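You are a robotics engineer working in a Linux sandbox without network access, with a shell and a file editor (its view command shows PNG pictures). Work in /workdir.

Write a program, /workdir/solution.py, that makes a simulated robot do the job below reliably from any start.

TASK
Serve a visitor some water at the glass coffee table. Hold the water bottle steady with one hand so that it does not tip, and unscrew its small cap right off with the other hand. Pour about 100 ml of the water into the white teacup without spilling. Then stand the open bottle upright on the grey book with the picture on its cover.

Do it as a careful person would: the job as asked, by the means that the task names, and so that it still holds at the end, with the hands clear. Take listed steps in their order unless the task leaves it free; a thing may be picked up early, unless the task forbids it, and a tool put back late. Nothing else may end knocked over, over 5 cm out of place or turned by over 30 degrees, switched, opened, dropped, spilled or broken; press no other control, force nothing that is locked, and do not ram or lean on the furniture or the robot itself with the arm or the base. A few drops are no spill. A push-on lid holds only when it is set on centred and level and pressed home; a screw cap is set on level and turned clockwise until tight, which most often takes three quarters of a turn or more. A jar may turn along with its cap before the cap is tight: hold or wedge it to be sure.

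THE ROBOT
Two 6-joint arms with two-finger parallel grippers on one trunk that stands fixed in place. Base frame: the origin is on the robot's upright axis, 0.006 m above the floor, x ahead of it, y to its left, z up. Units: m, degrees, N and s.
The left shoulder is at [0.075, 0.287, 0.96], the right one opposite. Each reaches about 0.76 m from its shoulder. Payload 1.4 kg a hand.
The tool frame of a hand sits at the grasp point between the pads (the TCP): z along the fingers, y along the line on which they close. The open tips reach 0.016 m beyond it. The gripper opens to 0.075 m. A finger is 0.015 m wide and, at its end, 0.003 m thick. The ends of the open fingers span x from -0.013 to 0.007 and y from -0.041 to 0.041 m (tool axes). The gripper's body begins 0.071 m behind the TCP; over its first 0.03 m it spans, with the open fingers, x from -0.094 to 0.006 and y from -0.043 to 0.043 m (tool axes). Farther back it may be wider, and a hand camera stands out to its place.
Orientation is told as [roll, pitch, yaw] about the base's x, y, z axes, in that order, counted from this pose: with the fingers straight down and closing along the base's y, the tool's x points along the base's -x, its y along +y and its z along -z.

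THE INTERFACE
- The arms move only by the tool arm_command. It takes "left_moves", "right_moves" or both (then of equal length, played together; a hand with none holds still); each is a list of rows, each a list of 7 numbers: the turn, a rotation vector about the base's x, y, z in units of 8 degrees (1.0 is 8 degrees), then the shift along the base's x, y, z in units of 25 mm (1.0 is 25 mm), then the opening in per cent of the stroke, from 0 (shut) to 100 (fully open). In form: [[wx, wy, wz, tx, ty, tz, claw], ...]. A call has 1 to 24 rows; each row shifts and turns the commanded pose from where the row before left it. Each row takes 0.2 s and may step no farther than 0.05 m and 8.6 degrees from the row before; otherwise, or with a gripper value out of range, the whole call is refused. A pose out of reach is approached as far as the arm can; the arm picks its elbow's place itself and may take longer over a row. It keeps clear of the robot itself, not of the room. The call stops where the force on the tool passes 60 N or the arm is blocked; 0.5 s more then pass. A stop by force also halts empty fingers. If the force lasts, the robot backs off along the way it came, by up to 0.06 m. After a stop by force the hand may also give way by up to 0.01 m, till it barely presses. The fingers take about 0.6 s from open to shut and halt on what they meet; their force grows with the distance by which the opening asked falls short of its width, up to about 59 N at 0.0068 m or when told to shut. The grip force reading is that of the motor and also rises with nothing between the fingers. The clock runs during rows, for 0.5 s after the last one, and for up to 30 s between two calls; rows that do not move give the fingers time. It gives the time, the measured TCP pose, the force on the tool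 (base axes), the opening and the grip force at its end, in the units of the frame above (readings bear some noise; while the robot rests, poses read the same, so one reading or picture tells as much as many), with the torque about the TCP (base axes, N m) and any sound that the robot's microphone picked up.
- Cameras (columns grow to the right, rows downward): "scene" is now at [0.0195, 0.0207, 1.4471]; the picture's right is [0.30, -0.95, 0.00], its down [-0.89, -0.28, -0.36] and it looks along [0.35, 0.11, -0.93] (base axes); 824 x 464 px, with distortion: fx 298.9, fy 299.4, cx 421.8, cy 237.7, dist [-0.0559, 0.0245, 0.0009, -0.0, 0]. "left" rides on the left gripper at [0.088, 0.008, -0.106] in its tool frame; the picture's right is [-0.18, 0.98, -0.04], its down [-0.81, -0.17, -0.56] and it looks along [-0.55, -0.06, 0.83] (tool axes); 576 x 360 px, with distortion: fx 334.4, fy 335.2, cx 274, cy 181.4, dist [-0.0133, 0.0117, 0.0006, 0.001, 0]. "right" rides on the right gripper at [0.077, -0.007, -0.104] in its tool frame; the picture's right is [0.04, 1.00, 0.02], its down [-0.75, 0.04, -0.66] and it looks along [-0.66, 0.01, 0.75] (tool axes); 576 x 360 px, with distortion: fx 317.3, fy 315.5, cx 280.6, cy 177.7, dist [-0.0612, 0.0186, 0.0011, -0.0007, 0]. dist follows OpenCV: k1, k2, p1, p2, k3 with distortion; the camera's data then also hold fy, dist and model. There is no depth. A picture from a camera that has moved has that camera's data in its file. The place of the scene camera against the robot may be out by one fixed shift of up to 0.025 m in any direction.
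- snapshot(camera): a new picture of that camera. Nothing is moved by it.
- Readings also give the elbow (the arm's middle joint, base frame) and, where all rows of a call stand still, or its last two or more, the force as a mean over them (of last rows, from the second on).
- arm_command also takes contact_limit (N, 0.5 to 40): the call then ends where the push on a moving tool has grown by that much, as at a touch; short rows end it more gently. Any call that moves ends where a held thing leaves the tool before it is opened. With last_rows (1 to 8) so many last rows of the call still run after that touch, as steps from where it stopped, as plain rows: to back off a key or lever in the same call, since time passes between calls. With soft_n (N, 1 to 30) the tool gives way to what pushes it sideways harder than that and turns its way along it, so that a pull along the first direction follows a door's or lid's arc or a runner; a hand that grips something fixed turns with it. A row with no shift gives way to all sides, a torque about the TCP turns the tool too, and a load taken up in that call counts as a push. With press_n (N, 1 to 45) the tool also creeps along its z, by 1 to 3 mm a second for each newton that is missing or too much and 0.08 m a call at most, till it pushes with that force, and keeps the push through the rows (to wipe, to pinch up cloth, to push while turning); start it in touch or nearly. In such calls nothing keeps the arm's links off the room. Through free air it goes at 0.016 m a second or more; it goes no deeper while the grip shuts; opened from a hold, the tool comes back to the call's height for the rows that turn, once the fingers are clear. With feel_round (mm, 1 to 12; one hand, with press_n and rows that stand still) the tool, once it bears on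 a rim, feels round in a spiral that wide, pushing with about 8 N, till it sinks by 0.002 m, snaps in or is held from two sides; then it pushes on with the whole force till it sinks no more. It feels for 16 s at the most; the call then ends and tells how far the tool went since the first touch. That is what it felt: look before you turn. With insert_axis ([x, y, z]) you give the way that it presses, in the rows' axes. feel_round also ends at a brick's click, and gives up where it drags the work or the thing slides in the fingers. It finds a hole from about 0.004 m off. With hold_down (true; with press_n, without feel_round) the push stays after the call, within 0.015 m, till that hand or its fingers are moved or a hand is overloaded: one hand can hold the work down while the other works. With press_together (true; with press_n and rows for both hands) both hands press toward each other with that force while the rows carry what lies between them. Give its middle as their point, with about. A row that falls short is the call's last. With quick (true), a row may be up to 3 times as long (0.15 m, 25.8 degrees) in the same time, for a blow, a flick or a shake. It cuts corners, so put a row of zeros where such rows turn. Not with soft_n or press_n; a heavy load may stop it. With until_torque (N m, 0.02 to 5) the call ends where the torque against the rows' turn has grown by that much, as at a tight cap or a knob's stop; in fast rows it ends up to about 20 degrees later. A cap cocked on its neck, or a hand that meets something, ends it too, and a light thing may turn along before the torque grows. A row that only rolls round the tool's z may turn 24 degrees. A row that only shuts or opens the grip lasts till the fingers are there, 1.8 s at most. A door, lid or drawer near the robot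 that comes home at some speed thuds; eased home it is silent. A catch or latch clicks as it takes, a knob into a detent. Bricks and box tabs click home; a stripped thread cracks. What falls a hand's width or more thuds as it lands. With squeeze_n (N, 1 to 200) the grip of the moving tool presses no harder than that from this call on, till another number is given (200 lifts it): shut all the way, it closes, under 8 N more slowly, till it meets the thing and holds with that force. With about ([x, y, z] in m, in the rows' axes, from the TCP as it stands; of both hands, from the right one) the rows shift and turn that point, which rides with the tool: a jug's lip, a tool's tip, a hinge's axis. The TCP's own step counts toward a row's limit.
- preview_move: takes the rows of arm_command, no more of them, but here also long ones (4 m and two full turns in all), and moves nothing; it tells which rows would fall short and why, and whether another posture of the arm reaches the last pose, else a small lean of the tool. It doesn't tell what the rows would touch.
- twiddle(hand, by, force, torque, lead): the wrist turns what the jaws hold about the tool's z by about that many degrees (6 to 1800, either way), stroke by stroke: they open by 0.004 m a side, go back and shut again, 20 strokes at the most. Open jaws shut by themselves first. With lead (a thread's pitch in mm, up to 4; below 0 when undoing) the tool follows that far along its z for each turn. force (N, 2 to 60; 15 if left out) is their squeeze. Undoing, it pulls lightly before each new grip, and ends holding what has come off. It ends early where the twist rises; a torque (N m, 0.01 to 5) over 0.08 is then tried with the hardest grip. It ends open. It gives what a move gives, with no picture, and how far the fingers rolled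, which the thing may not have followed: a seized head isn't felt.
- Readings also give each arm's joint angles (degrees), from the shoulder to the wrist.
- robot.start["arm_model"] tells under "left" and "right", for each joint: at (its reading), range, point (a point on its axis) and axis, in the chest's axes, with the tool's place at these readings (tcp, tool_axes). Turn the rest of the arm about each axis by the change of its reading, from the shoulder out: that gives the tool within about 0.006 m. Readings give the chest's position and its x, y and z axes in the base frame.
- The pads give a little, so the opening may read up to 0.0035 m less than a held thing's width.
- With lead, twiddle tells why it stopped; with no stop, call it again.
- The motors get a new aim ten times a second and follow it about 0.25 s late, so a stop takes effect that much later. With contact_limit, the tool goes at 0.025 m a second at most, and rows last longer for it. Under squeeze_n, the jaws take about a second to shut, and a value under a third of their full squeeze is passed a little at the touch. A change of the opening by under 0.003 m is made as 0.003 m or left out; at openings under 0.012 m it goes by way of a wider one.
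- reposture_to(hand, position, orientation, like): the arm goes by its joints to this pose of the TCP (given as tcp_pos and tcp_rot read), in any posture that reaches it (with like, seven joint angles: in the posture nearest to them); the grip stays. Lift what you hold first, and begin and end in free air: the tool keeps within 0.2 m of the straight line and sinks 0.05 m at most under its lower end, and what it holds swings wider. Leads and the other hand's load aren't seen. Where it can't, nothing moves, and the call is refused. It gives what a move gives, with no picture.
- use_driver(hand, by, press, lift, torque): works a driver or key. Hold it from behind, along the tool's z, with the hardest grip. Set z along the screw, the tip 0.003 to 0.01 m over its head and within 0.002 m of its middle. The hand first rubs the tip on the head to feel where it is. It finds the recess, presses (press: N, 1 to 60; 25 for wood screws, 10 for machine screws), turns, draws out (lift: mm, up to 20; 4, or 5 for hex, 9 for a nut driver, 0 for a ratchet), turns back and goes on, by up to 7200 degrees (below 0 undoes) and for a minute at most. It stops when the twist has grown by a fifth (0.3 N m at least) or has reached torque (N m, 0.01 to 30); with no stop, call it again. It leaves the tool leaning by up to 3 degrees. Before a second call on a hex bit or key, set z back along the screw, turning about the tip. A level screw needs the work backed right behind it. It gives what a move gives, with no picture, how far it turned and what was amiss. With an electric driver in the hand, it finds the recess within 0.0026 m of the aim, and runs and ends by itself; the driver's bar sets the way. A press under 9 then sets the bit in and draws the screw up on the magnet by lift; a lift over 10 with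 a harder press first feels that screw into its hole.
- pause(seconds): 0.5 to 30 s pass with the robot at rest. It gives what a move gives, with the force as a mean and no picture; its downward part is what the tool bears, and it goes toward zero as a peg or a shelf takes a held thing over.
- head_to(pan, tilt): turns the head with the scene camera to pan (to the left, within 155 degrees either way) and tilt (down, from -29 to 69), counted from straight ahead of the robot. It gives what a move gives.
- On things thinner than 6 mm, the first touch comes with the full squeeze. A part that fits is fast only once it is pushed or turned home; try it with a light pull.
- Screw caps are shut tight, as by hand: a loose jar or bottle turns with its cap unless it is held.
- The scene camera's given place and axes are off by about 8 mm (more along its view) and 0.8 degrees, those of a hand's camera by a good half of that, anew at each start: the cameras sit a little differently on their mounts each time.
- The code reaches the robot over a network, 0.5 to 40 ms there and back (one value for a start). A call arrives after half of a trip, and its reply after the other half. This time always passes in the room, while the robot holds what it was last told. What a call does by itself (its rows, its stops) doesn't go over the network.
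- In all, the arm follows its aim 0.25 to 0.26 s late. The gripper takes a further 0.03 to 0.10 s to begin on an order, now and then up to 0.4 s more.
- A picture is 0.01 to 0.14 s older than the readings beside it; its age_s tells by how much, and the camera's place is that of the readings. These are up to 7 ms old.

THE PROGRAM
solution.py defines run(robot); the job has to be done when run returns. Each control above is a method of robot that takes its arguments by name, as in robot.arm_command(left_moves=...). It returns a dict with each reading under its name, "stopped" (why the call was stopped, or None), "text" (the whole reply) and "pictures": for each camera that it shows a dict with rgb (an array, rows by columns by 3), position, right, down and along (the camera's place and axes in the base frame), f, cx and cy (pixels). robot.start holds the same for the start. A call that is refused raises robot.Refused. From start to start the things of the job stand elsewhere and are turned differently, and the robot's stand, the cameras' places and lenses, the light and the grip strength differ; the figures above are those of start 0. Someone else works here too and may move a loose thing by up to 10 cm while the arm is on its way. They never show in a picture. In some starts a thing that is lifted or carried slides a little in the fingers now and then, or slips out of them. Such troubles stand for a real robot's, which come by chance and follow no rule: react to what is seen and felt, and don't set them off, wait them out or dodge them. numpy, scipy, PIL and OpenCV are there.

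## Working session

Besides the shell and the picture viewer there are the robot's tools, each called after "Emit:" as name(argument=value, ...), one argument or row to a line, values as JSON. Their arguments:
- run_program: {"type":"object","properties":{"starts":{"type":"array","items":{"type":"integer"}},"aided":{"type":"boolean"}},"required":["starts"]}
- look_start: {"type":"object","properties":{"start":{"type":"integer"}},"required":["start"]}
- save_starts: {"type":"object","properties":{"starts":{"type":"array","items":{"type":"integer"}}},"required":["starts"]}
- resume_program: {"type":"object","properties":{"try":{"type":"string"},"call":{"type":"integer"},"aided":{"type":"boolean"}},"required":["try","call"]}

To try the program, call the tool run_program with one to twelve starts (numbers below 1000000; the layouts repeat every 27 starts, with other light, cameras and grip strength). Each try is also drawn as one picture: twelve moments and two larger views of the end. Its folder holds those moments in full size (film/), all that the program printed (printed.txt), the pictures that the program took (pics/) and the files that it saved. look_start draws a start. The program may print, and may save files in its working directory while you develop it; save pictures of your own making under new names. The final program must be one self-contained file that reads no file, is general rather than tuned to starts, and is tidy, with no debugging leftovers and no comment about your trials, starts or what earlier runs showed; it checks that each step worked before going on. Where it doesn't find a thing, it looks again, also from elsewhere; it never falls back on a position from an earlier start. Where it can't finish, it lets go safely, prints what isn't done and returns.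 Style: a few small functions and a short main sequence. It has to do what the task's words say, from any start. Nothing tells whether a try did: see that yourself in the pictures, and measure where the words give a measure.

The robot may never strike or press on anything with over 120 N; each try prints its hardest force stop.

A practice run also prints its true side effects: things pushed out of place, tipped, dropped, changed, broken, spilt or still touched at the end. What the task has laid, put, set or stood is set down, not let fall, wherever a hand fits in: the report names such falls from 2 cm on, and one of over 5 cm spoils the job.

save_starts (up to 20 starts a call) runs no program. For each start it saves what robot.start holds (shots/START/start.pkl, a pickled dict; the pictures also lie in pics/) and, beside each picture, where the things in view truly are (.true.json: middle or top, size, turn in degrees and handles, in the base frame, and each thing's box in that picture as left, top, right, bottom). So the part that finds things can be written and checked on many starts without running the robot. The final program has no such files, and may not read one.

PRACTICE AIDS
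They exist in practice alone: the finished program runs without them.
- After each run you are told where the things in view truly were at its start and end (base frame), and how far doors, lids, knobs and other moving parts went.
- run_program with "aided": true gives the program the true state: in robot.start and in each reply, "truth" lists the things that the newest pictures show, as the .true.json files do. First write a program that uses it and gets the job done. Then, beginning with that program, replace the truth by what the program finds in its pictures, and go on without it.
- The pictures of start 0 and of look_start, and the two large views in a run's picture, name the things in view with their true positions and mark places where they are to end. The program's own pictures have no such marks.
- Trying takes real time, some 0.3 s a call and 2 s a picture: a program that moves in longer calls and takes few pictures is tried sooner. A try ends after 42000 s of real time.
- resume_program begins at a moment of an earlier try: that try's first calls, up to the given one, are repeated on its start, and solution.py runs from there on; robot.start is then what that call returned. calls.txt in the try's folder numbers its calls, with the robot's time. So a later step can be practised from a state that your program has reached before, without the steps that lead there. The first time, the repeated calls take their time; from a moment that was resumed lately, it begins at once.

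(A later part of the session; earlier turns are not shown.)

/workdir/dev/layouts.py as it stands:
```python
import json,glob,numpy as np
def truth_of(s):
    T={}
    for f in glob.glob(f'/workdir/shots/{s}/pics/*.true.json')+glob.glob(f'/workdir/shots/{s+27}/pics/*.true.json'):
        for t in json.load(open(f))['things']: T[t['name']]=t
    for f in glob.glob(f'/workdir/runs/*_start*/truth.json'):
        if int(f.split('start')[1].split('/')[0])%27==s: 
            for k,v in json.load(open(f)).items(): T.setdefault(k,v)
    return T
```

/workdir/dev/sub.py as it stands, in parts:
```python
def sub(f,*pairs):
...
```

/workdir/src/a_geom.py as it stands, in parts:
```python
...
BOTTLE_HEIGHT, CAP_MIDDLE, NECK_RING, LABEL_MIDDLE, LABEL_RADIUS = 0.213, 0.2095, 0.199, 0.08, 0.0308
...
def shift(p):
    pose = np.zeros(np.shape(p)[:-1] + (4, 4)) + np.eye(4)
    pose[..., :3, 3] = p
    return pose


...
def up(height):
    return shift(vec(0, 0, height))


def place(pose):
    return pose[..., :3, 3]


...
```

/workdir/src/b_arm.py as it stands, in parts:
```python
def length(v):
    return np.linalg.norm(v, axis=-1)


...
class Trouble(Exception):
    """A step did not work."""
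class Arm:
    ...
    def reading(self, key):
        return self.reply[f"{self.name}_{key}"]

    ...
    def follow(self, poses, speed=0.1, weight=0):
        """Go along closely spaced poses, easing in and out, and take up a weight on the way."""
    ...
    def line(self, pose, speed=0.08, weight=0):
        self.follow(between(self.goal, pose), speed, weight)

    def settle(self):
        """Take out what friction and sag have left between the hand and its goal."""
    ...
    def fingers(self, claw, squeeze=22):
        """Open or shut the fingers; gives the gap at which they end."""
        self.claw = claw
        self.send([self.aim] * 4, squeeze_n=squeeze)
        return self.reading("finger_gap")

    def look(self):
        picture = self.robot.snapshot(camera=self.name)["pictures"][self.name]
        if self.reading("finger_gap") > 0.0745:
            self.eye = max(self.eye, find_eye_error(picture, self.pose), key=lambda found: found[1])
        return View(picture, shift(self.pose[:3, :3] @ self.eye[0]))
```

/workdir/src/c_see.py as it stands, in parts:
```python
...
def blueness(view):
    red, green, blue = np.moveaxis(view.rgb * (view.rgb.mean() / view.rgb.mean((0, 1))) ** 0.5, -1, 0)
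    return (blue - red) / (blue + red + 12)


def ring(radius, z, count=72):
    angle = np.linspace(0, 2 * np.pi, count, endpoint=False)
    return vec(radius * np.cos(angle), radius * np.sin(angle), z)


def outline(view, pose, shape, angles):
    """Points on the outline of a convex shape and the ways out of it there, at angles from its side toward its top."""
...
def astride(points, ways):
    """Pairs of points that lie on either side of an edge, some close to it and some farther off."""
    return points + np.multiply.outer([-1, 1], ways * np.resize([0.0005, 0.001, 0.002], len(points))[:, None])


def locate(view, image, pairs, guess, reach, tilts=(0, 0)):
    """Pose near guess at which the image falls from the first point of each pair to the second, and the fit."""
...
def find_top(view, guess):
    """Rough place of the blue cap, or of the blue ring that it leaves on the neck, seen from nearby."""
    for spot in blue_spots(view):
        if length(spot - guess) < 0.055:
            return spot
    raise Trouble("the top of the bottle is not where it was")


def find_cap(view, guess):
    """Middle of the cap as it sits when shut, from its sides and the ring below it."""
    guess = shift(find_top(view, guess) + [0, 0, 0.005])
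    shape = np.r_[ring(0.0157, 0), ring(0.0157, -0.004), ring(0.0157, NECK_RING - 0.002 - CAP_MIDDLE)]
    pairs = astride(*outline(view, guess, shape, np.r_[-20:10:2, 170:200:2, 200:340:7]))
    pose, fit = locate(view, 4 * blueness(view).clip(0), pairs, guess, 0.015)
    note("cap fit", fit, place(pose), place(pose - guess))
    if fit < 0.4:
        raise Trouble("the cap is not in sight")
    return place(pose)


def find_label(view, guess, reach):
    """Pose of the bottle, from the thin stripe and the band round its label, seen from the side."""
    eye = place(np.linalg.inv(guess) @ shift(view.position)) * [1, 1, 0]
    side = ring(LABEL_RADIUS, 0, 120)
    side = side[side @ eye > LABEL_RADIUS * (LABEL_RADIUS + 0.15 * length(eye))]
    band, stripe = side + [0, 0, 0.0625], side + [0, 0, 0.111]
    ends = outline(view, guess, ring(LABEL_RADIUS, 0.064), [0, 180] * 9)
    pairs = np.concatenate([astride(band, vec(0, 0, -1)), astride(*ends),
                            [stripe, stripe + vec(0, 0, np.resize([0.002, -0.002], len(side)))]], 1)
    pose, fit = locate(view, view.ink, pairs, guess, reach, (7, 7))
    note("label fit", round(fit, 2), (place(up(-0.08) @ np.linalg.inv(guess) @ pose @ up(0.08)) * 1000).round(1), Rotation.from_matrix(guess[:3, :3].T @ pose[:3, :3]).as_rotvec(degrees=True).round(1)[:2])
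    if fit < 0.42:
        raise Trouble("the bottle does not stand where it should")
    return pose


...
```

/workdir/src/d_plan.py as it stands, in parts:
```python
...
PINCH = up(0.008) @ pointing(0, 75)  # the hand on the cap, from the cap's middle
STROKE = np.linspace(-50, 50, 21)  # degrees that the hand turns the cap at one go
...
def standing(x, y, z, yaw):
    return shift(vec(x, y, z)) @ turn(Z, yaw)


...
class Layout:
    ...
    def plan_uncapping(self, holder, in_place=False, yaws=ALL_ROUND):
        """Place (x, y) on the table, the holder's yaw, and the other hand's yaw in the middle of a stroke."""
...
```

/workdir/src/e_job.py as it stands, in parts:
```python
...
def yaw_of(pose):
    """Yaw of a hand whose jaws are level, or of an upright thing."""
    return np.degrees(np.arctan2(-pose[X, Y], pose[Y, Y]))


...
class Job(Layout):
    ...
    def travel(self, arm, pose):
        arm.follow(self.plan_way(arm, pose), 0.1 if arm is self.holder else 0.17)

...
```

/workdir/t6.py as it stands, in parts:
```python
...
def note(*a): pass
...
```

```bash
cd /workdir && cat src/e_job.py; cat dev/aid.py; cat build.sh; cat lib.py
```

```text
# ---------------------------------------------------------------- the job

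BOTTLE_SQUEEZE = 22  # N; the thin bottle buckles in a hard grip once it is open


def yaw_of(pose):
    """Yaw of a hand whose jaws are level, or of an upright thing."""
    return np.degrees(np.arctan2(-pose[X, Y], pose[Y, Y]))


def feasible(plan, what):
    if plan[1] < -0.2:
        raise Trouble(f"there is no way to {what}")
    return plan[0]


class Job(Layout):
    def __init__(self, robot):
        super().__init__()
        self.robot = robot
        self.arms = left, right = Arm(robot, "left", 1), Arm(robot, "right", -1)
        left.other, right.other = right, left
        self.scene_error = np.zeros(3)
        self.beside = None  # the arm whose fingers are round the bottle
        self.marks = None  # the print on the label, as the holder's camera first saw it
        self.poured = 0

    def scene(self):
        return View(self.robot.snapshot(camera="scene")["pictures"]["scene"], shift(self.scene_error))

    def notice(self, view):
        """Take over the places of the book and the cup where the picture shows them clearly."""
        book, scale, fit = find_book(view, self.table)
        note("book", fit, place(book))
        if fit > 0.62:
            self.book = up(BOOKS_HEIGHT * (scale - 1)) @ book
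        rim, _, fit = find_ring(view, place(self.table @ up(CUP_HEIGHT)), 0.53,
                                lambda points: over(self.table, TABLE_HALF, points) > 0)
        note("cup", fit, place(rim))
        if fit > 0.47:
            self.cup = place(rim @ up(-CUP_HEIGHT))

    def survey(self):
        for arm in self.arms:
            self.park(arm)
        self.robot.head_to(pan=-10, tilt=68)
        view = self.scene()
        blue = ndimage.gaussian_filter(blueness(view), 2.5)
        top = view.at_height(np.argwhere(blue == blue.max())[0, ::-1], TABLE_HEIGHT + CAP_MIDDLE)
        self.bottle = top - [0, 0, CAP_MIDDLE]
        self.table = find_table(view, self.bottle)[0]
        self.notice(view)
        spots = place(self.table @ shift([[u, v, 0] for u in (-0.33, 0, 0.33) for v in (-0.1, 0.1)]))
        for spot in spots[np.argsort(spots[:, X])]:
            if self.book is None or self.cup is None:
                arm = self.arms[int(spot[Y] < 0)]
                angles, score = self.plan_view(arm, spot)
                note("view", spot, angles, score)
                if score > 0:
                    self.travel(arm, viewing(spot, *angles))
                    self.notice(arm.look())
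                    self.park(arm)
        if self.book is None or self.cup is None:
            raise Trouble("the cup or the book is not in sight")

    def travel(self, arm, pose):
        arm.follow(self.plan_way(arm, pose), 0.1 if arm is self.holder else 0.17)

    def park(self, arm):
        arm.claw = 100
        self.travel(arm, links(arm.side, PARK)[2])

    def sight(self, arm, yaw, reach):
        """Correct the standing bottle's place by the hand's camera; gives the lean that it seems to have there."""
        frame, fit = find_label(arm.look(), standing(*self.bottle, yaw), reach)
        if fit < 0.4:
            raise Trouble("the bottle does not stand where it should")
        self.bottle = place(up(-LABEL_MIDDLE) @ frame @ up(LABEL_MIDDLE))
        return Rotation.from_matrix((turn(Z, -yaw) @ frame)[:3, :3]).as_rotvec(degrees=True)

    def take(self, arm, yaw):
        """Close the hand round the standing bottle, steering by the hand's camera."""
        self.travel(arm, standing(*self.bottle, yaw) @ HOVER)
        top = [0, 0, 0.205 if self.cap is None else NECK_RING]
        self.bottle = find_top(arm.look(), self.bottle + top) - top
        self.notice(self.scene())
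        if self.access(arm, standing(*self.bottle[:2], self.table[Z, 3], yaw)) < -0.3:
            raise Trouble("something is in the way")
        arm.line(standing(*self.bottle, yaw) @ FACING)
        self.beside, leans = arm, [np.zeros(3)]
        for pose, reach in [(BESIDE, 0.03), (between(BESIDE, GRIP)[12], 0.012), (GRIP, 0.012)]:
            leans.append(self.sight(arm, yaw, reach))
            roll, pitch, _ = np.mean(leans, 0)
            arm.line(standing(*self.bottle, yaw) @ up(LABEL_MIDDLE) @ turn(X, roll) @ turn(Y, pitch) @ up(-LABEL_MIDDLE) @ pose)
            arm.settle()
        if not 0.05 < arm.fingers(0, BOTTLE_SQUEEZE) < 0.066:
            raise Trouble("the hand has missed the bottle")
        self.bottle -= arm.pose[:3, Y] * (arm.pose[:3, Y] @ (self.bottle + [0, 0, LABEL_MIDDLE] - place(arm.pose)))
        self.holder, self.hold = arm, np.linalg.inv(standing(*self.bottle, yaw)) @ arm.pose
        self.marks = label_marks(arm.look(), standing(*self.bottle, yaw))
        self.table[Z, 3] = self.cup[Z] = self.bottle[Z]
        note("held", self.bottle, place(self.hold), arm.reading("finger_gap"))
        if self.cap is None:
            self.align_scene()

    def check_hold(self):
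        """Look whether the bottle has slid or swung in the hand, and allow for it."""
        arm = self.holder
        if arm.reading("finger_gap") < 0.04:
            raise Trouble("the bottle has left the hand")
        view, before = arm.look(), arm.pose @ np.linalg.inv(self.hold)
        frame, fit = max(locate(view, view.red, self.marks, before, 0.003, (2, 4)),
                         locate(view, view.red, self.marks, before, (0.012, 0.003, 0.045), (2, 28)), key=lambda found: found[1])
        turned, slid = map(length, steps(np.array([before, frame]) @ self.hold))
        note("hold", round(fit, 2), turned.round(1), (slid * 1000).round(1))
        if fit < 0.2 or turned < 3 and slid < 0.003:
            return False
        self.hold = np.linalg.inv(frame) @ arm.pose
        note("slipped", place(self.hold), np.degrees(np.arcsin(-self.hold[Z, Z])))
        return True

    def align_scene(self):
        """Correct the scene camera's place by where it sees the cap of the bottle that a hand holds."""
        view, top = self.scene(), self.bottle + [0, 0, CAP_MIDDLE]
        for spot in blue_spots(view):
            error = top - view.at_height(view.pixels(spot), top[Z])
            if length(error) < 0.045:
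                note("scene error", error)
                self.scene_error += error
                self.table, self.book, self.cup = shift(error) @ self.table, shift(error) @ self.book, self.cup + error
                break

    def lift(self):
        if not self.holder.load:
            self.holder.line(self.holder.goal, weight=4.2 - 0.01 * self.poured)
            self.holder.line(up(0.04) @ self.holder.goal)
        self.check_hold()

    def set_down(self, frame):
        arm = self.holder
        self.travel(arm, up(0.05) @ frame @ self.hold)
        for _ in range(3):
            self.check_hold()
            arm.line(up(0.025) @ frame @ self.hold)
            arm.settle()
            arm.lower(0.07)
            self.check_hold()
            stands = arm.pose @ np.linalg.inv(self.hold)
            self.bottle = place(stands)
            note("set down", self.bottle, self.bottle - place(frame), np.degrees(np.arccos(stands[Z, Z])))
            if stands[Z, Z] > np.cos(np.radians(7)):
                return
            self.lift()
        raise Trouble("the bottle does not come to stand upright")

    def let_go(self):
        arm, yaw = self.beside, yaw_of(self.beside.goal)
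        self.holder, self.hold, self.beside = None, GRIP, None
        arm.fingers(100)
        for pose in (BESIDE, FACING):
            arm.line(standing(*self.bottle, yaw) @ pose, 0.05)
        try:
            self.sight(arm, yaw, 0.03)
        finally:
            arm.line(standing(*self.bottle, yaw) @ HOVER)
            self.park(arm)

    def grasp(self):
        """Get the bottle into the hand that is to pour, on a spot where the other hand reaches the cap."""
        def merit(arm):
            return (min(self.plan_pour(arm)[1], self.plan_uncapping(arm)[1] + 0.3, 0.8)
                    + 0.2 * (self.plan_book(arm)[1] > 0.5) + 0.1 * (self.plan_grip(arm)[1] > 0.5))
        arm = max(self.arms, key=merit)
        enough = min(0.55, self.plan_uncapping(arm)[1] - 0.2)
        if self.plan_grip(arm)[1] < min(0.5, self.plan_grip(arm.other)[1]):
            self.hand_over(arm.other)
        (_, _, yaw, _), score = self.plan_uncapping(arm, True)
        if score < enough:
            yaw, = feasible(self.plan_grip(arm), "take the bottle")
        self.take(arm, yaw)
        if self.plan_uncapping(arm, True, (yaw, yaw))[1] < enough - 0.15:
            x, y, yaw, _ = feasible(self.plan_uncapping(arm), "reach the bottle with both hands")
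            self.lift()
            self.set_down(standing(x, y, self.table[Z, 3], yaw))

    def hand_over(self, arm):
        """Stand the bottle where the other hand can take it."""
        if not self.holder:
            self.take(arm, *feasible(self.plan_grip(arm), "take the bottle"))
        self.lift()
        x, y, yaw, _ = feasible(self.plan_handover(arm), "pass the bottle from hand to hand")
        self.set_down(standing(x, y, self.table[Z, 3], yaw))
        self.let_go()

    def unscrew(self):
        holder, arm = self.holder, self.holder.other
        yaws = self.plan_uncapping(holder, True, [yaw_of(holder.goal)] * 2)[0][3] + STROKE
        cap = self.bottle + [0, 0, CAP_MIDDLE]
        self.travel(arm, standing(*cap, yaws[0]) @ shift([-0.02, 0, 0.055]) @ PINCH)
        cap = find_top(arm.look(), cap)
        arm.claw = 70
        arm.line(up(0.025) @ standing(*cap, yaws[0]) @ PINCH)
        for stroke in range(12):
            cap = find_cap(arm.look(), cap)
            poses = standing(*cap, yaws) @ PINCH
            arm.line(poses[0], 0.05)
            arm.settle()
            gap = arm.fingers(0, 30 if stroke < 5 else 50)
            arm.follow(poses, 0.15)
            apart = (arm.pose - holder.pose)[Z, 3]
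            torque = arm.reading("torque")
            arm.line(up(0.016) @ poses[-1])
            note("stroke", gap, torque, (arm.pose - holder.pose)[Z, 3] - apart, holder.reading("finger_gap"))
            if (arm.pose - holder.pose)[Z, 3] - apart > 0.007:
                return arm.line(up(0.06) @ poses[-1])
            arm.line(poses[-1])
            arm.fingers(70)
            arm.follow(poses[::-1], 0.17)
        raise Trouble("the cap does not come off")

    def lay_cap_down(self):
        arm = self.holder.other
        x, y, yaw = feasible(self.plan_cap_rest(arm), "lay the cap down")
        pose = standing(x, y, self.table[Z, 3] + 0.0065, yaw) @ PINCH
        self.travel(arm, up(0.08) @ pose)
        arm.line(up(0.025) @ pose)
        arm.lower(0.08)
        note("cap down", place(arm.pose - pose))
        arm.fingers(70)
        self.cap = vec(x, y, self.table[Z, 3])
        arm.line(up(0.1) @ pose)
        self.park(arm)

    def pour(self):
        arm, watcher = self.holder, self.holder.other
        self.notice(self.scene())
        heading, spin, *angles = feasible(self.plan_pour(arm), "pour into the cup")
        note("pour", heading, spin, angles)
        self.lift()
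        self.travel(arm, pouring(self.cup, heading, spin, FIRST_TILT) @ self.hold)
        self.travel(watcher, viewing(self.cup + [0, 0, CUP_HEIGHT], *angles))
        watcher.look()
        tilt = FIRST_TILT
        for to in (55, 68, 74, 77, 80, 82, 84):
            arm.follow(pouring(self.cup, heading, spin, np.linspace(tilt, to, 20)) @ self.hold, 0.05)
            tilt = to
            self.robot.pause(seconds=3)
            watcher.look()
            self.check_hold()
        arm.follow(pouring(self.cup, heading, spin, np.linspace(tilt, FIRST_TILT, 20)) @ self.hold)
        watcher.look()
        self.poured = 100
        self.park(watcher)

    def stand_on_book(self):
        arm = self.holder
        if self.plan_book(arm)[1] < min(0.6, self.plan_book(arm.other)[1]):
            self.hand_over(arm)
            arm = arm.other
            self.take(arm, *feasible(self.plan_grip(arm), "take the bottle"))
            self.lift()
        self.notice(self.scene())
        along, across, yaw = feasible(self.plan_book(arm), "reach the book")
        self.set_down(standing(*place(self.book @ shift([along, across, 0])), yaw))
        self.let_go()


def run(robot):
    job = Job(robot)
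    for step in (job.survey, job.grasp, job.unscrew, job.lay_cap_down, job.pour, job.stand_on_book):
        try:
            step()
        except Trouble as trouble:
            return print("Not done:", step.__name__, trouble)


import pickle as _pk, sys as _sys, time as _time
np.set_printoptions(precision=4, suppress=True, linewidth=200)
_LOG = []; _NOTES = open("notes.txt", "w")
def note(*a):
    print(len(_LOG), *[round(float(x), 4) if isinstance(x, (float, np.floating)) else np.round(x, 4) if isinstance(x, (list, tuple)) else x for x in a], file=_NOTES, flush=True)
_run = run
class _Proxy:
    def __init__(s, r): s._r = r; s.start = r.start; s.Refused = r.Refused
    def __getattr__(s, n):
        def call(**kw):
            f = _sys._getframe(1); st = []; me = f.f_locals.get("self"); loc = {}
            while f and f.f_code.co_name != "run":
                st.append(f.f_code.co_name)
                loc.update({k: np.array(v) for k, v in f.f_locals.items() if k in ("tilt", "heading", "spin", "foot", "cap")})
                job = f.f_locals.get("self"); f = f.f_back
            r = getattr(s._r, n)(**kw)
            e = dict(call=n, stack=st, loc=loc, reply={k: v for k, v in r.items() if k != "pictures"}, kw={k: v for k, v in kw.items()}, cpu=_time.process_time())
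            if isinstance(me, Arm): e.update(arm=me.name, goal=me.goal, aim=me.aim, pose=me.pose, eye=getattr(me, "eye", None), other=me.other and me.other.pose, load=me.load)
            if isinstance(job, Layout): e.update(world={k: None if getattr(job, k, None) is None else np.array(getattr(job, k)) for k in ("table", "book", "bottle", "cup", "scene_error")})
            _LOG.append(e)
            if r.get("stopped") or any(w in r.get("text", "") for w in ("leant", "sound", "reach")):
                note("!!", r.get("stopped"), [l for l in r["text"].split("\n") if not l.startswith(("left_", "right_", "chest", "head", "clock")) and "allow a turn" not in l].__repr__())
            return r
        return call
def run(robot):
    try: _run(_Proxy(robot))
    finally: _pk.dump(_LOG, open("log.pkl", "wb"))
#!/bin/sh
# dev build: parts + logging (+ extra files given)
cd /workdir; cat src/*.py dev/aid.py "$@" > solution.py; python -c "import ast;ast.parse(open('solution.py').read())"
import json,glob,sys,os,pickle,time
for _f in sorted(glob.glob('/workdir/src/*.py')): exec(compile(open(_f).read(),_f,'exec'))
exec(open('/workdir/dev/layouts.py').read())
np.set_printoptions(precision=4, suppress=True, linewidth=170)
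def load(png):
    c=json.load(open(png[:-4]+'.json'));c['rgb']=cv2.imread(png)[:,:,::-1].copy();return c
def draw(im,v,P,sc,col=(0,255,0),r=1):
    for u in v.pixels(np.asarray(P,float).reshape(-1,3)):
        if np.all(np.abs(u)<5000): cv2.circle(im,tuple(((u+.5)*sc-.5).round().astype(int)),r,col,-1)
def big(v,sc): return cv2.resize(v.rgb[:,:,::-1].astype(np.uint8),None,fx=sc,fy=sc,interpolation=cv2.INTER_CUBIC)
def crop(im,uv,sc,w,h=None):
    h=h or w; return cv2.getRectSubPix(im,(w,h),tuple(float(round(x)) for x in (np.asarray(uv)+.5)*sc))
def tag(im,t): 
    im=np.ascontiguousarray(im); cv2.putText(im,str(t),(3,12),0,0.42,(0,255,255),1); return im
def grid(ims,cols,out='v/a.png'):
    ims=[i if i.ndim==3 else np.dstack([i]*3) for i in ims]
    H=max(i.shape[0] for i in ims);W=max(i.shape[1] for i in ims)
    M=np.zeros(((len(ims)+cols-1)//cols*H,cols*W,3),np.uint8)
    for k,i in enumerate(ims): M[k//cols*H:k//cols*H+i.shape[0],k%cols*W:k%cols*W+i.shape[1]]=np.clip(i,0,255)
    cv2.imwrite(out,M)
def surveys():
    for d in sorted(glob.glob('runs/01[34]_*'),key=lambda d:int(d.split('start')[1])):
        s=int(d.split('start')[1]); yield s,d,truth_of(s%27)
def cupfoot(t): return np.array([t['centre'][0]-0.013*np.cos(np.radians(t['yaw'])),t['centre'][1]-0.013*np.sin(np.radians(t['yaw'])),t['foot_top_z'][0]])
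def looks(d):
    """(log entry, View with eye correction, hand pose, png) of every snapshot in a run"""
    L=pickle.load(open(d+'/log.pkl','rb')); pics=[p for p in sorted(glob.glob(d+'/pics/*.png')) if not os.path.basename(p).startswith('000')]
    snaps=[(i+1,e) for i,e in enumerate(L) if e['call']=='snapshot']; out=[]
    for (i,e),p in zip(snaps,pics):
        c=load(p); e['i']=i; e['png']=p; e['T']={t['name']:t for t in e['reply'].get('truth',[])}
        if e['kw']['camera']=='scene': e['view']=View(c,shift(e['world']['scene_error']) if 'world' in e and e['world']['scene_error'] is not None else np.eye(4))
        else:
            e['gap']=([x['reply'][e['kw']['camera']+'_finger_gap'] for x in L[:i] if 'left_finger_gap' in x['reply']] or [0.075])[-1]
            later=[x for x in L[i:] if x.get('arm')==e['kw']['camera'] and x.get('eye') is not None]
            eye=later[0]['eye'] if later else e['eye']
            e['view']=View(c,shift(e['pose'][:3,:3]@eye[0])) if eye is not None else View(c)
        out.append(e)
    return out
def read_pose(r,n):
    p=shift(r[n+'_tcp_pos']); p[:3,:3]=Rotation.from_euler('xyz',r[n+'_tcp_rot'],degrees=True).as_matrix()*[-1,1,-1]; return p
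```

```bash
cd /workdir && cat dev/sub.py dev/show.py dev/slip.py dev/near.py t6.py t8.py dev/layouts.py; ls runs | tail -30; ls runs/020_start5 runs/020_start5/pics | head -80; cat runs/020_start5/notes.txt
```

```text
def sub(f,*pairs):
    f='/workdir/src/'+{'a':'a_geom','b':'b_arm','c':'c_see','d':'d_plan','e':'e_job'}[f]+'.py'
    s=open(f).read()
    for a,b in zip(pairs[::2],pairs[1::2]):
        if isinstance(a,tuple):
            i=s.index(a[0]); j=s.index(a[1],i+1) if a[1] else len(s); s=s[:i]+b+s[j:]
        else:
            assert a in s,(f,a); s=s.replace(a,b)
    open(f,'w').write(s)
exec(open('/workdir/lib.py').read())
L=pickle.load(open(sys.argv[1]+'/log.pkl','rb')); a,b=(int(sys.argv[2]),int(sys.argv[3])) if len(sys.argv)>2 else (1,len(L))
for i in range(a,min(b,len(L))+1):
    e=L[i-1]; T={t['name']:t for t in e['reply'].get('truth',[])}; o=f"{i} {'/'.join(e['stack'][:3][::-1])} t{e['reply'].get('clock','')}"
    if 'arm' in e and e['call']=='arm_command':
        n=e['arm']; sd=1 if n=='left' else -1; r=e['reply']; p=shift(r[n+'_tcp_pos']); p[:3,:3]=Rotation.from_euler('xyz',r[n+'_tcp_rot'],degrees=True).as_matrix()*[-1,1,-1]
        o+=f" {n[0]} err{(place(p-e['goal'])*1000).round(0).astype(int)} dq{(joints(sd,p)-joints(sd,e['goal'])).round(1)} gap{r[n+'_finger_gap']}"
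    if 'water bottle' in T: t=T['water bottle']; o+=f" B{t['centre']} t{t['tilt']} y{t['yaw']:.0f}"
    if 'lid' in T and 'unscrew' in e['stack']: o+=f" L{T['lid']['centre'][2]} y{T['lid']['yaw']:.0f}"
    print(o.replace('  ',' '))
exec(open('/workdir/lib.py').read())
for d in sys.argv[1:]:
    L=pickle.load(open(d+'/log.pkl','rb')); h=None; o=[]
    for i,e in enumerate(L):
        r=e['reply']
        if 'fingers' in e['stack'] and 'take' in e['stack']: h=e['arm']
        if 'let_go' in e['stack']: h=None
        T={t['name']:t for t in r.get('truth',[])}
        if h and h+'_tcp_pos' in r and 'water bottle' in T and e.get('arm')==h and 'settle' not in e['stack']:
            p=shift(r[h+'_tcp_pos']); p[:3,:3]=Rotation.from_euler('xyz',r[h+'_tcp_rot'],degrees=True).as_matrix()*[-1,1,-1]
            f=p@np.linalg.inv(GRIP); t=T['water bottle']
            o.append(f"{i+1}:{np.degrees(np.arccos(f[2,2])):.0f}/{t['tilt']}{(place(np.linalg.inv(f@up(.1065))@shift(t['centre']))*1e3).round().astype(int).tolist()}".replace(' ',''))
    print(d,' '.join(o))
exec(open('/workdir/lib.py').read())
N='elb f1 f2 f3 J4 J5m J6a J6b cam stalk bl bl bu bu fm fm tip tip'.split()
L=pickle.load(open(sys.argv[1]+'/log.pkl','rb'))
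for i in map(int,sys.argv[2:]):
    r=L[i-1]['reply']; a,b=read_pose(r,'left'),read_pose(r,'right'); qa,qb=joints(1,a),joints(-1,b); A,B=balls(1,qa),balls(-1,qb)
    d=length(A[:,None]-B)-BALLS[:,4,None]-BALLS[:,4]
    print(i,qa.round(),qb.round(),yaw_of(a).round(),yaw_of(b).round(),[(N[k//18],N[k%18],round(d.flat[k]*1e3)) for k in np.argsort(d.ravel())[:7]],r['left_contact_force'],r['right_contact_force'],r['left_torque'],r['right_torque'])
exec(open('lib.py').read())
def note(*a): pass
ims=[]
for d in sys.argv[1:]:
    row=[]
    for e in [e for e in looks(d) if 'unscrew' in e['stack']][1:5]:
        v=e['view']; v2=big(v,1.5); im=(255*(v2/255.)**0.6).astype(np.uint8)
        try:
            c=find_cap(v,e['loc']['cap']); draw(im,v,c+ring(0.0155,0.0065,24),1.5); draw(im,v,c+ring(0.0157,-0.0125,24),1.5); t=(place(np.linalg.inv(e['pose']@np.linalg.inv(PINCH))@shift(c))*1e3).round(1)
        except Trouble: t='none'
        g=e['gap']/2
        draw(im,v,place(e['pose']@shift([[x,y,z] for y in (g,-g) for x,z in [(0,0),(0.003,0.016)]])),1.5,(0,0,255),2)
        row.append(tag(crop(im,v.pixels(place(e['pose']@up(0.018))),1.5,300,260)[::-1,::-1],e['png'][14:-10]+str(t)))
    ims+=row+[row[0]*0]*(4-len(row))
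grid(ims,4)
exec(open('lib.py').read())
class A: pass
L,R=A(),A(); L.side,R.side,L.other,R.other,L.name,R.name=1,-1,R,L,'L','R'
D=pickle.load(open('dev/layouts.pkl','rb'))
h,p=float(sys.argv[1]),float(sys.argv[2])
GRIP=up(h)@pointing(0,p); BESIDE=shift([-0.052,0,h+0.023])@pointing(0,p+6)
out={}
for s in range(27):
    w=Layout(); w.__dict__.update({k:v for k,v in D[s].items() if k!='hold'})
    out[s]=[w.plan_handover(L)[1]]+[f(a)[1] for f in (w.plan_grip,w.plan_uncapping,w.plan_pour,w.plan_book) for a in (L,R)]
    for a in (L,R):
        x,y,yaw,_=w.plan_uncapping(a)[0]; b=w.bottle; w.bottle=vec(x,y,b[2]); a.goal=standing(*w.bottle,yaw)@GRIP; out[s].append(w.plan_cap_rest(a.other)[1]); w.bottle=b
pickle.dump(out,open(f'/tmp/pl_{h}_{p}.pkl','wb'))
import json,glob,numpy as np
def truth_of(s):
    T={}
    for f in glob.glob(f'/workdir/shots/{s}/pics/*.true.json')+glob.glob(f'/workdir/shots/{s+27}/pics/*.true.json'):
        for t in json.load(open(f))['things']: T[t['name']]=t
    for f in glob.glob(f'/workdir/runs/*_start*/truth.json'):
        if int(f.split('start')[1].split('/')[0])%27==s: 
            for k,v in json.load(open(f)).items(): T.setdefault(k,v)
    return T
013_start8
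013_start9
014_start12
014_start13
014_start14
014_start15
014_start16
014_start21
014_start22
014_start23
014_start24
014_start25
015_start24
016_start12
016_start19
017_start12
017_start16
017_start3
017_start5
018_start12
018_start16
018_start3
018_start5
019_start12
019_start3
019_start30
020_start12
020_start16
020_start3
020_start5
runs/020_start5:
calls.txt
film
film.png
log.pkl
notes.txt
pics
printed.txt
solution.py

runs/020_start5/pics:
000_left.json
000_left.png
000_right.json
000_right.png
000_scene.json
000_scene.png
001_left.json
001_left.png
002_right.json
002_right.png
010_scene.json
010_scene.png
014_left.json
014_left.png
015_scene.json
015_scene.png
017_left.json
017_left.png
020_left.json
020_left.png
022_left.json
022_left.png
028_left.json
028_left.png
029_left.json
029_left.png
030_scene.json
030_scene.png
034_right.json
034_right.png
036_right.json
036_right.png
048_right.json
048_right.png
059_right.json
059_right.png
089_scene.json
089_scene.png
091_left.json
091_left.png
098_right.json
098_right.png
101_right.json
101_right.png
102_left.json
102_left.png
106_right.json
106_right.png
107_left.json
107_left.png
111_right.json
111_right.png
112_left.json
112_left.png
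115_right.json
115_right.png
116_left.json
116_left.png
120_right.json
120_right.png
121_left.json
121_left.png
124_right.json
124_right.png
125_left.json
125_left.png
129_right.json
129_right.png
130_left.json
8 book 0.8456 [ 0.3546 -0.3194  0.475 ]
8 cup 0.6157 [0.3571 0.2676 0.472 ]
12 book 0.8453 [ 0.3546 -0.3194  0.475 ]
12 cup 0.6162 [0.3571 0.2676 0.472 ]
14 label fit 0.56 [-1.3 -0.8 -2.3] [-4.2  4.2]
16 label fit 0.69 [-1.5  2.2  1.4] [-2.8 -0.1]
18 label fit 0.63 [-0.5  1.6 -0.3] [-3.3  2.1]
23 label fit 0.49 [ 8.6 -1.1  5.6] [ 3.3 -6.1]
24 label fit 0.49 [-0.2  1.7 -0.9] [ 2.5 -3. ]
24 held [ 0.4546 -0.0314  0.4125] [-0.0083  0.0014  0.0742] 0.0597
25 scene error [0.0147 0.0015 0.    ]
30 cap fit 0.9076 [ 0.4587 -0.0118  0.6239] [ 0.0023  0.0009 -0.0021]
35 stroke 0.0303 [ 0.05 -0.57 -0.1 ] 0.0014 0.0597
39 cap fit 0.9118 [ 0.4629 -0.0129  0.6228] [ 0.0041  0.0013 -0.0041]
44 stroke 0.0304 [-0.01 -0.5  -0.11] 0.0023 0.0597
48 cap fit 0.8905 [ 0.464  -0.0119  0.6236] [ 0.0046  0.0019 -0.0023]
55 stroke 0.0304 [-0.01 -0.03 -0.05] 0.0101 0.0597
67 cap down [0.002  0.0015 0.0044]
72 book 0.858 [ 0.3634 -0.3178  0.4775]
72 cup 0.4109 [0.3694 0.2692 0.4745]
72 pour -72.5102 -0.0674 [62.5409 55.5202  0.3615 86.8647]
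74 label fit 0.5 [-1.2  0.1 -0.1] [-0.5  0.6]
74 label fit 0.49 [-0.4 -2.7  2.2] [ 0.4 -6.1]
83 label fit 0.56 [-4.3 -1.2 -3.4] [0.1 4.7]
83 label fit 0.56 [-8.4 -1.2 -4. ] [-3. -6.]
83 slipped [[-6.2495  0.0592  2.3063]] [[-0.0039  0.0079  0.003 ]] 0.559
87 label fit 0.52 [-0.4  1.5 -0.1] [-2.3  1. ]
87 label fit 0.51 [0.2 0.8 0.7] [-1.9 -0.7]
91 label fit 0.64 [ 1.3  1.5 -0.4] [-3.  5.]
91 label fit 0.61 [ 0.   0.9 -1.2] [-1.4  6.4]
91 slipped [[4.4717 2.3661 2.8005]] [[ 0.0014  0.0005 -0.0012]] 0.6367
95 label fit 0.64 [-0.6 -0.7 -0.8] [0.2 2.1]
95 label fit 0.62 [-1.4 -1.1 -1.4] [0.4 2.3]
99 label fit 0.62 [-0.4  0.3  0.1] [-0.6 -0.5]
99 label fit 0.61 [-0.3  0.3  0.3] [-0.4 -1.4]
103 label fit 0.57 [-0.1  0.3  0.1] [-0.9 -1.3]
103 label fit 0.57 [-0.1 -0.6  0.5] [ 0.8 -2.8]
107 label fit 0.54 [-0.4 -0.2 -1. ] [0.5 2.9]
107 label fit 0.53 [-0.5  0.5  0.4] [-0.7 -3.8]
112 label fit 0.61 [-0.4 -0.7 -0.6] [0.4 2.9]
112 label fit 0.6 [-1.  -0.3 -1. ] [0.2 3.5]
115 label fit 0.56 [ 0.9 -0.7 -0.2] [0.6 2.4]
115 label fit 0.53 [ 0.3 -0.8 -0.5] [1.7 2.4]
131 label fit 0.55 [-0.3 -0.8 -1.7] [0.8 1.7]
131 label fit 0.51 [-1.6 -0.6 -2.6] [1.6 3.1]
131 set down [ 0.5128 -0.0282  0.4056] [ 0.008  -0.0044 -0.0069] 1.3412
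135 label fit 0.65 [-11.5   1.6  -5. ] [-1.7  1.4]
142 book 0.7916 [ 0.3634 -0.3178  0.4775]
142 cup 0.6408 [0.3694 0.2667 0.4745]
144 label fit 0.69 [-5.8  1.3  5.7] [ 2.3 -0.3]
146 label fit 0.74 [-7.  -3.1  2.4] [ 2.7 -4.6]
148 label fit 0.75 [-0.9 -0.4  0.3] [ 2.9 -4.2]
152 label fit 0.56 [ 0.8 -0.9 -0.3] [ 2.3 -6.1]
153 label fit 0.57 [-0.7  0.  -0.6] [ 2.3 -5. ]
153 held [ 0.504  -0.0176  0.4289] [-0.0032  0.0006  0.0781] 0.0583
155 label fit 0.57 [ 0.2 -0.1  0.1] [0.  0.3]
155 label fit 0.54 [ 1.6 -0.6  1.6] [ 0.9 -2.6]
156 book 0.5184 [ 0.2494 -0.4378  0.4939]
156 cup 0.6495 [0.3644 0.2642 0.4909]
159 label fit 0.5 [ 3.7  0.6 -2.5] [ 3.  -3.8]
159 label fit 0.6 [-0.6  0.7 -5.7] [-1.2 -0.3]
159 slipped [[-0.8097  0.8918 -0.1003]] [[ 0.0007  0.0005 -0.0057]] 0.6031
170 label fit 0.64 [ 0.4 -0.5  1.2] [0.9 2.3]
170 label fit 0.63 [ 0.4 -0.4  1.1] [0.7 2.7]
170 set down [ 0.4045 -0.3181  0.4819] [ 0.0054 -0.0041  0.009 ] 1.7135
174 label fit 0.7 [-1.6  4.1 -2.8] [ 3.1 -1. ]
```

```bash
cd /workdir && cat > /tmp/ed.py <<'EOF'
exec(open('dev/sub.py').read())
sub('c',('def find_cap','def find_label'),'''def find_cap(view, guess):
    """Middle of the cap, from the outline of its top and sides."""
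    guess = shift(find_top(view, guess) + [0, 0, 0.003])
    shape = np.r_[ring(0.0145, 0.0065), ring(0.0155, 0.005), ring(0.0157, 0), ring(0.0157, -0.006)]
    pairs = astride(*outline(view, guess, shape, np.linspace(-6, 186, 60)))
    pose, fit = locate(view, 6 * blueness(view).clip(0.05, 0.3), pairs, guess, 0.015)
    note("cap fit", fit, place(pose), place(pose - guess))
    if fit < 0.4:
        raise Trouble("the cap is not in sight")
    return place(pose)


''')
EOF
python /tmp/ed.py; python t6.py runs/020_start5 runs/020_start16 runs/020_start12 runs/020_start3
```

```text
Traceback (most recent call last):
  File "/workdir/t6.py", line 14, in <module>
    ims+=row+[row[0]*0]*(4-len(row))
              ~~~^^^
IndexError: list index out of range
```

View /workdir/v/a.png

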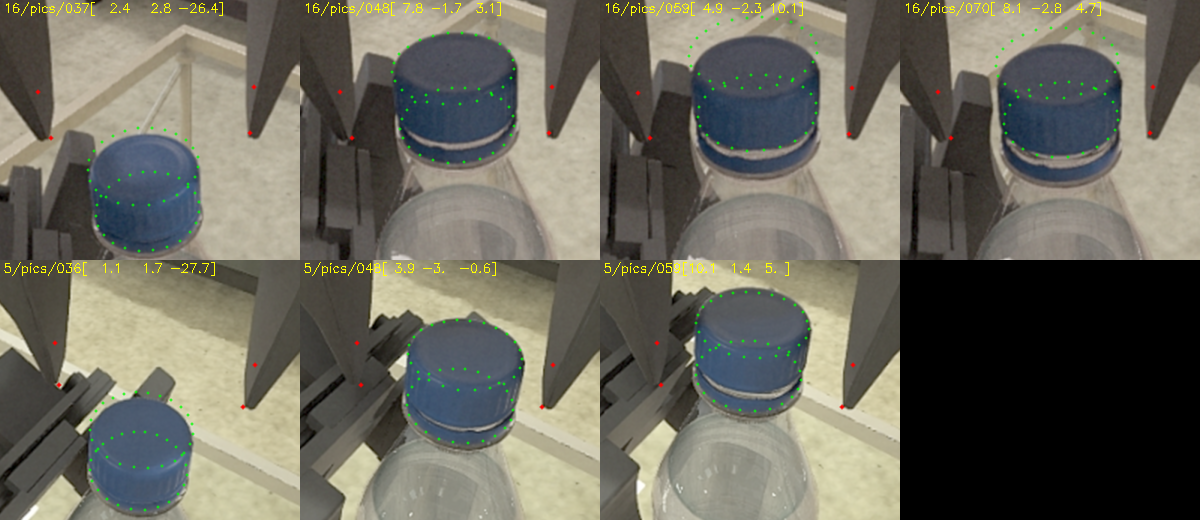

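```bash
cd /workdir && sed -i 's/^    ims+=row+/    if row: ims+=row+/; s/ring(0.0157,-0.0125,24)/ring(0.0157,-0.0065,24)/' t6.py && sed -i 's/^def note(\*a): pass/def note(*a): print(round(a[1],2),end=" ")/' t6.py && python t6.py runs/020_start5 runs/020_start16 runs/020_start12 runs/020_start3 runs/018_start3 runs/018_start12
```

```text
0.94 0.85 0.7 0.94 0.8 0.82 0.84 0.94 0.92 0.93 0.9 
```

View /workdir/v/a.png

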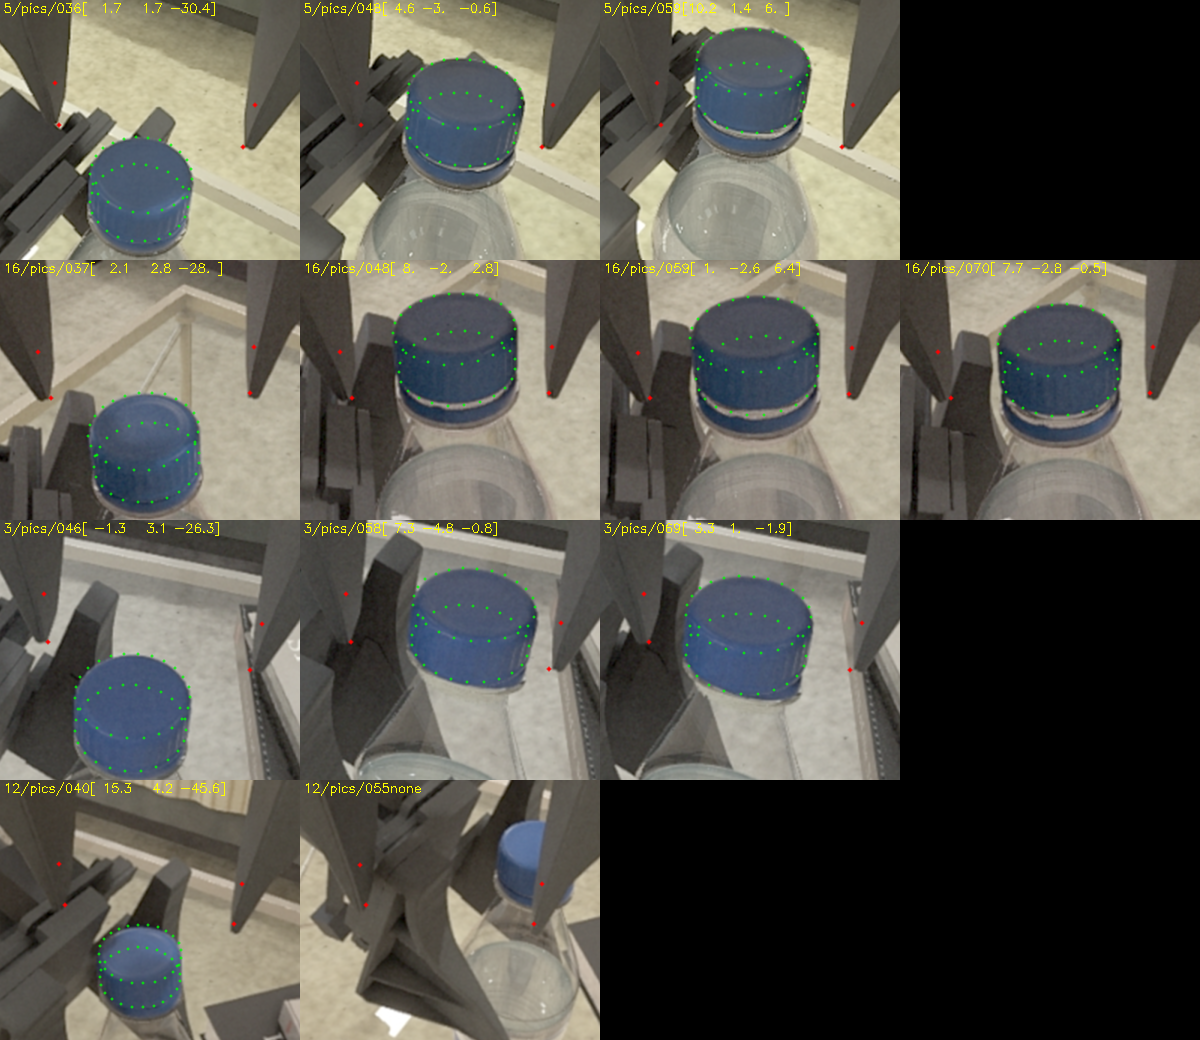

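```bash
cd /workdir && cat > /tmp/ed.py <<'EOF'
exec(open('dev/sub.py').read())
sub('e',('    def unscrew','    def lay_cap_down'),'''    def centre_on_cap(self, arm, cap, yaw):
        """Bring the open fingers round the cap; gives the cap's place."""
        for _ in range(3):
            cap = find_cap(arm.look(), cap)
            pose = standing(*cap, yaw) @ PINCH
            miss = length(place(pose - arm.pose))
            arm.line(pose, 0.05)
            arm.settle()
            if miss < 0.005:
                break
        return cap

    def cap_is_free(self, arm):
        """Pull lightly: a free cap comes along and leaves the holding hand behind."""
        start, apart = arm.goal, (arm.pose - self.holder.pose)[Z, 3]
        for pull, least in [(0.016, 0.003), (0.03, 0.012)]:
            arm.line(up(pull) @ start)
            note("pull", (arm.pose - self.holder.pose)[Z, 3] - apart, self.holder.reading("finger_gap"))
            if (arm.pose - self.holder.pose)[Z, 3] - apart < least:
                arm.line(start)
                return False
        return arm.reading("finger_gap") > 0.02

    def unscrew(self):
        holder, arm = self.holder, self.holder.other
        yaws = self.plan_uncapping(holder, True, [yaw_of(holder.goal)] * 2)[0][3] + STROKE
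        cap = self.bottle + [0, 0, CAP_MIDDLE]
        self.travel(arm, standing(*cap, yaws[0]) @ shift([-0.02, 0, 0.055]) @ PINCH)
        cap = find_top(arm.look(), cap)
        arm.claw = 70
        arm.line(up(0.025) @ standing(*cap, yaws[0]) @ PINCH)
        for stroke in range(12):
            cap = self.centre_on_cap(arm, cap, yaws[0])
            poses = standing(*cap, yaws) @ PINCH
            gap = arm.fingers(0, 30 if stroke < 5 else 50)
            arm.follow(poses, 0.15)
            note("stroke", gap, arm.reading("torque"), place(arm.pose - arm.goal))
            if self.cap_is_free(arm):
                return arm.line(up(0.06) @ poses[-1])
            arm.fingers(70)
            arm.follow(poses[::-1], 0.17)
        raise Trouble("the cap does not come off")

''',
'''        frame, fit = find_label(arm.look(), standing(*self.bottle, yaw), reach)
        if fit < 0.4:
            raise Trouble("the bottle does not stand where it should")
''','''        frame = find_label(arm.look(), standing(*self.bottle, yaw), reach)
''','(55, 68, 74, 77, 80, 82, 84)','(55, 68, 72, 75, 77, 79, 81, 83)')
EOF
python /tmp/ed.py; ./build.sh
```

```text
(no output)
```

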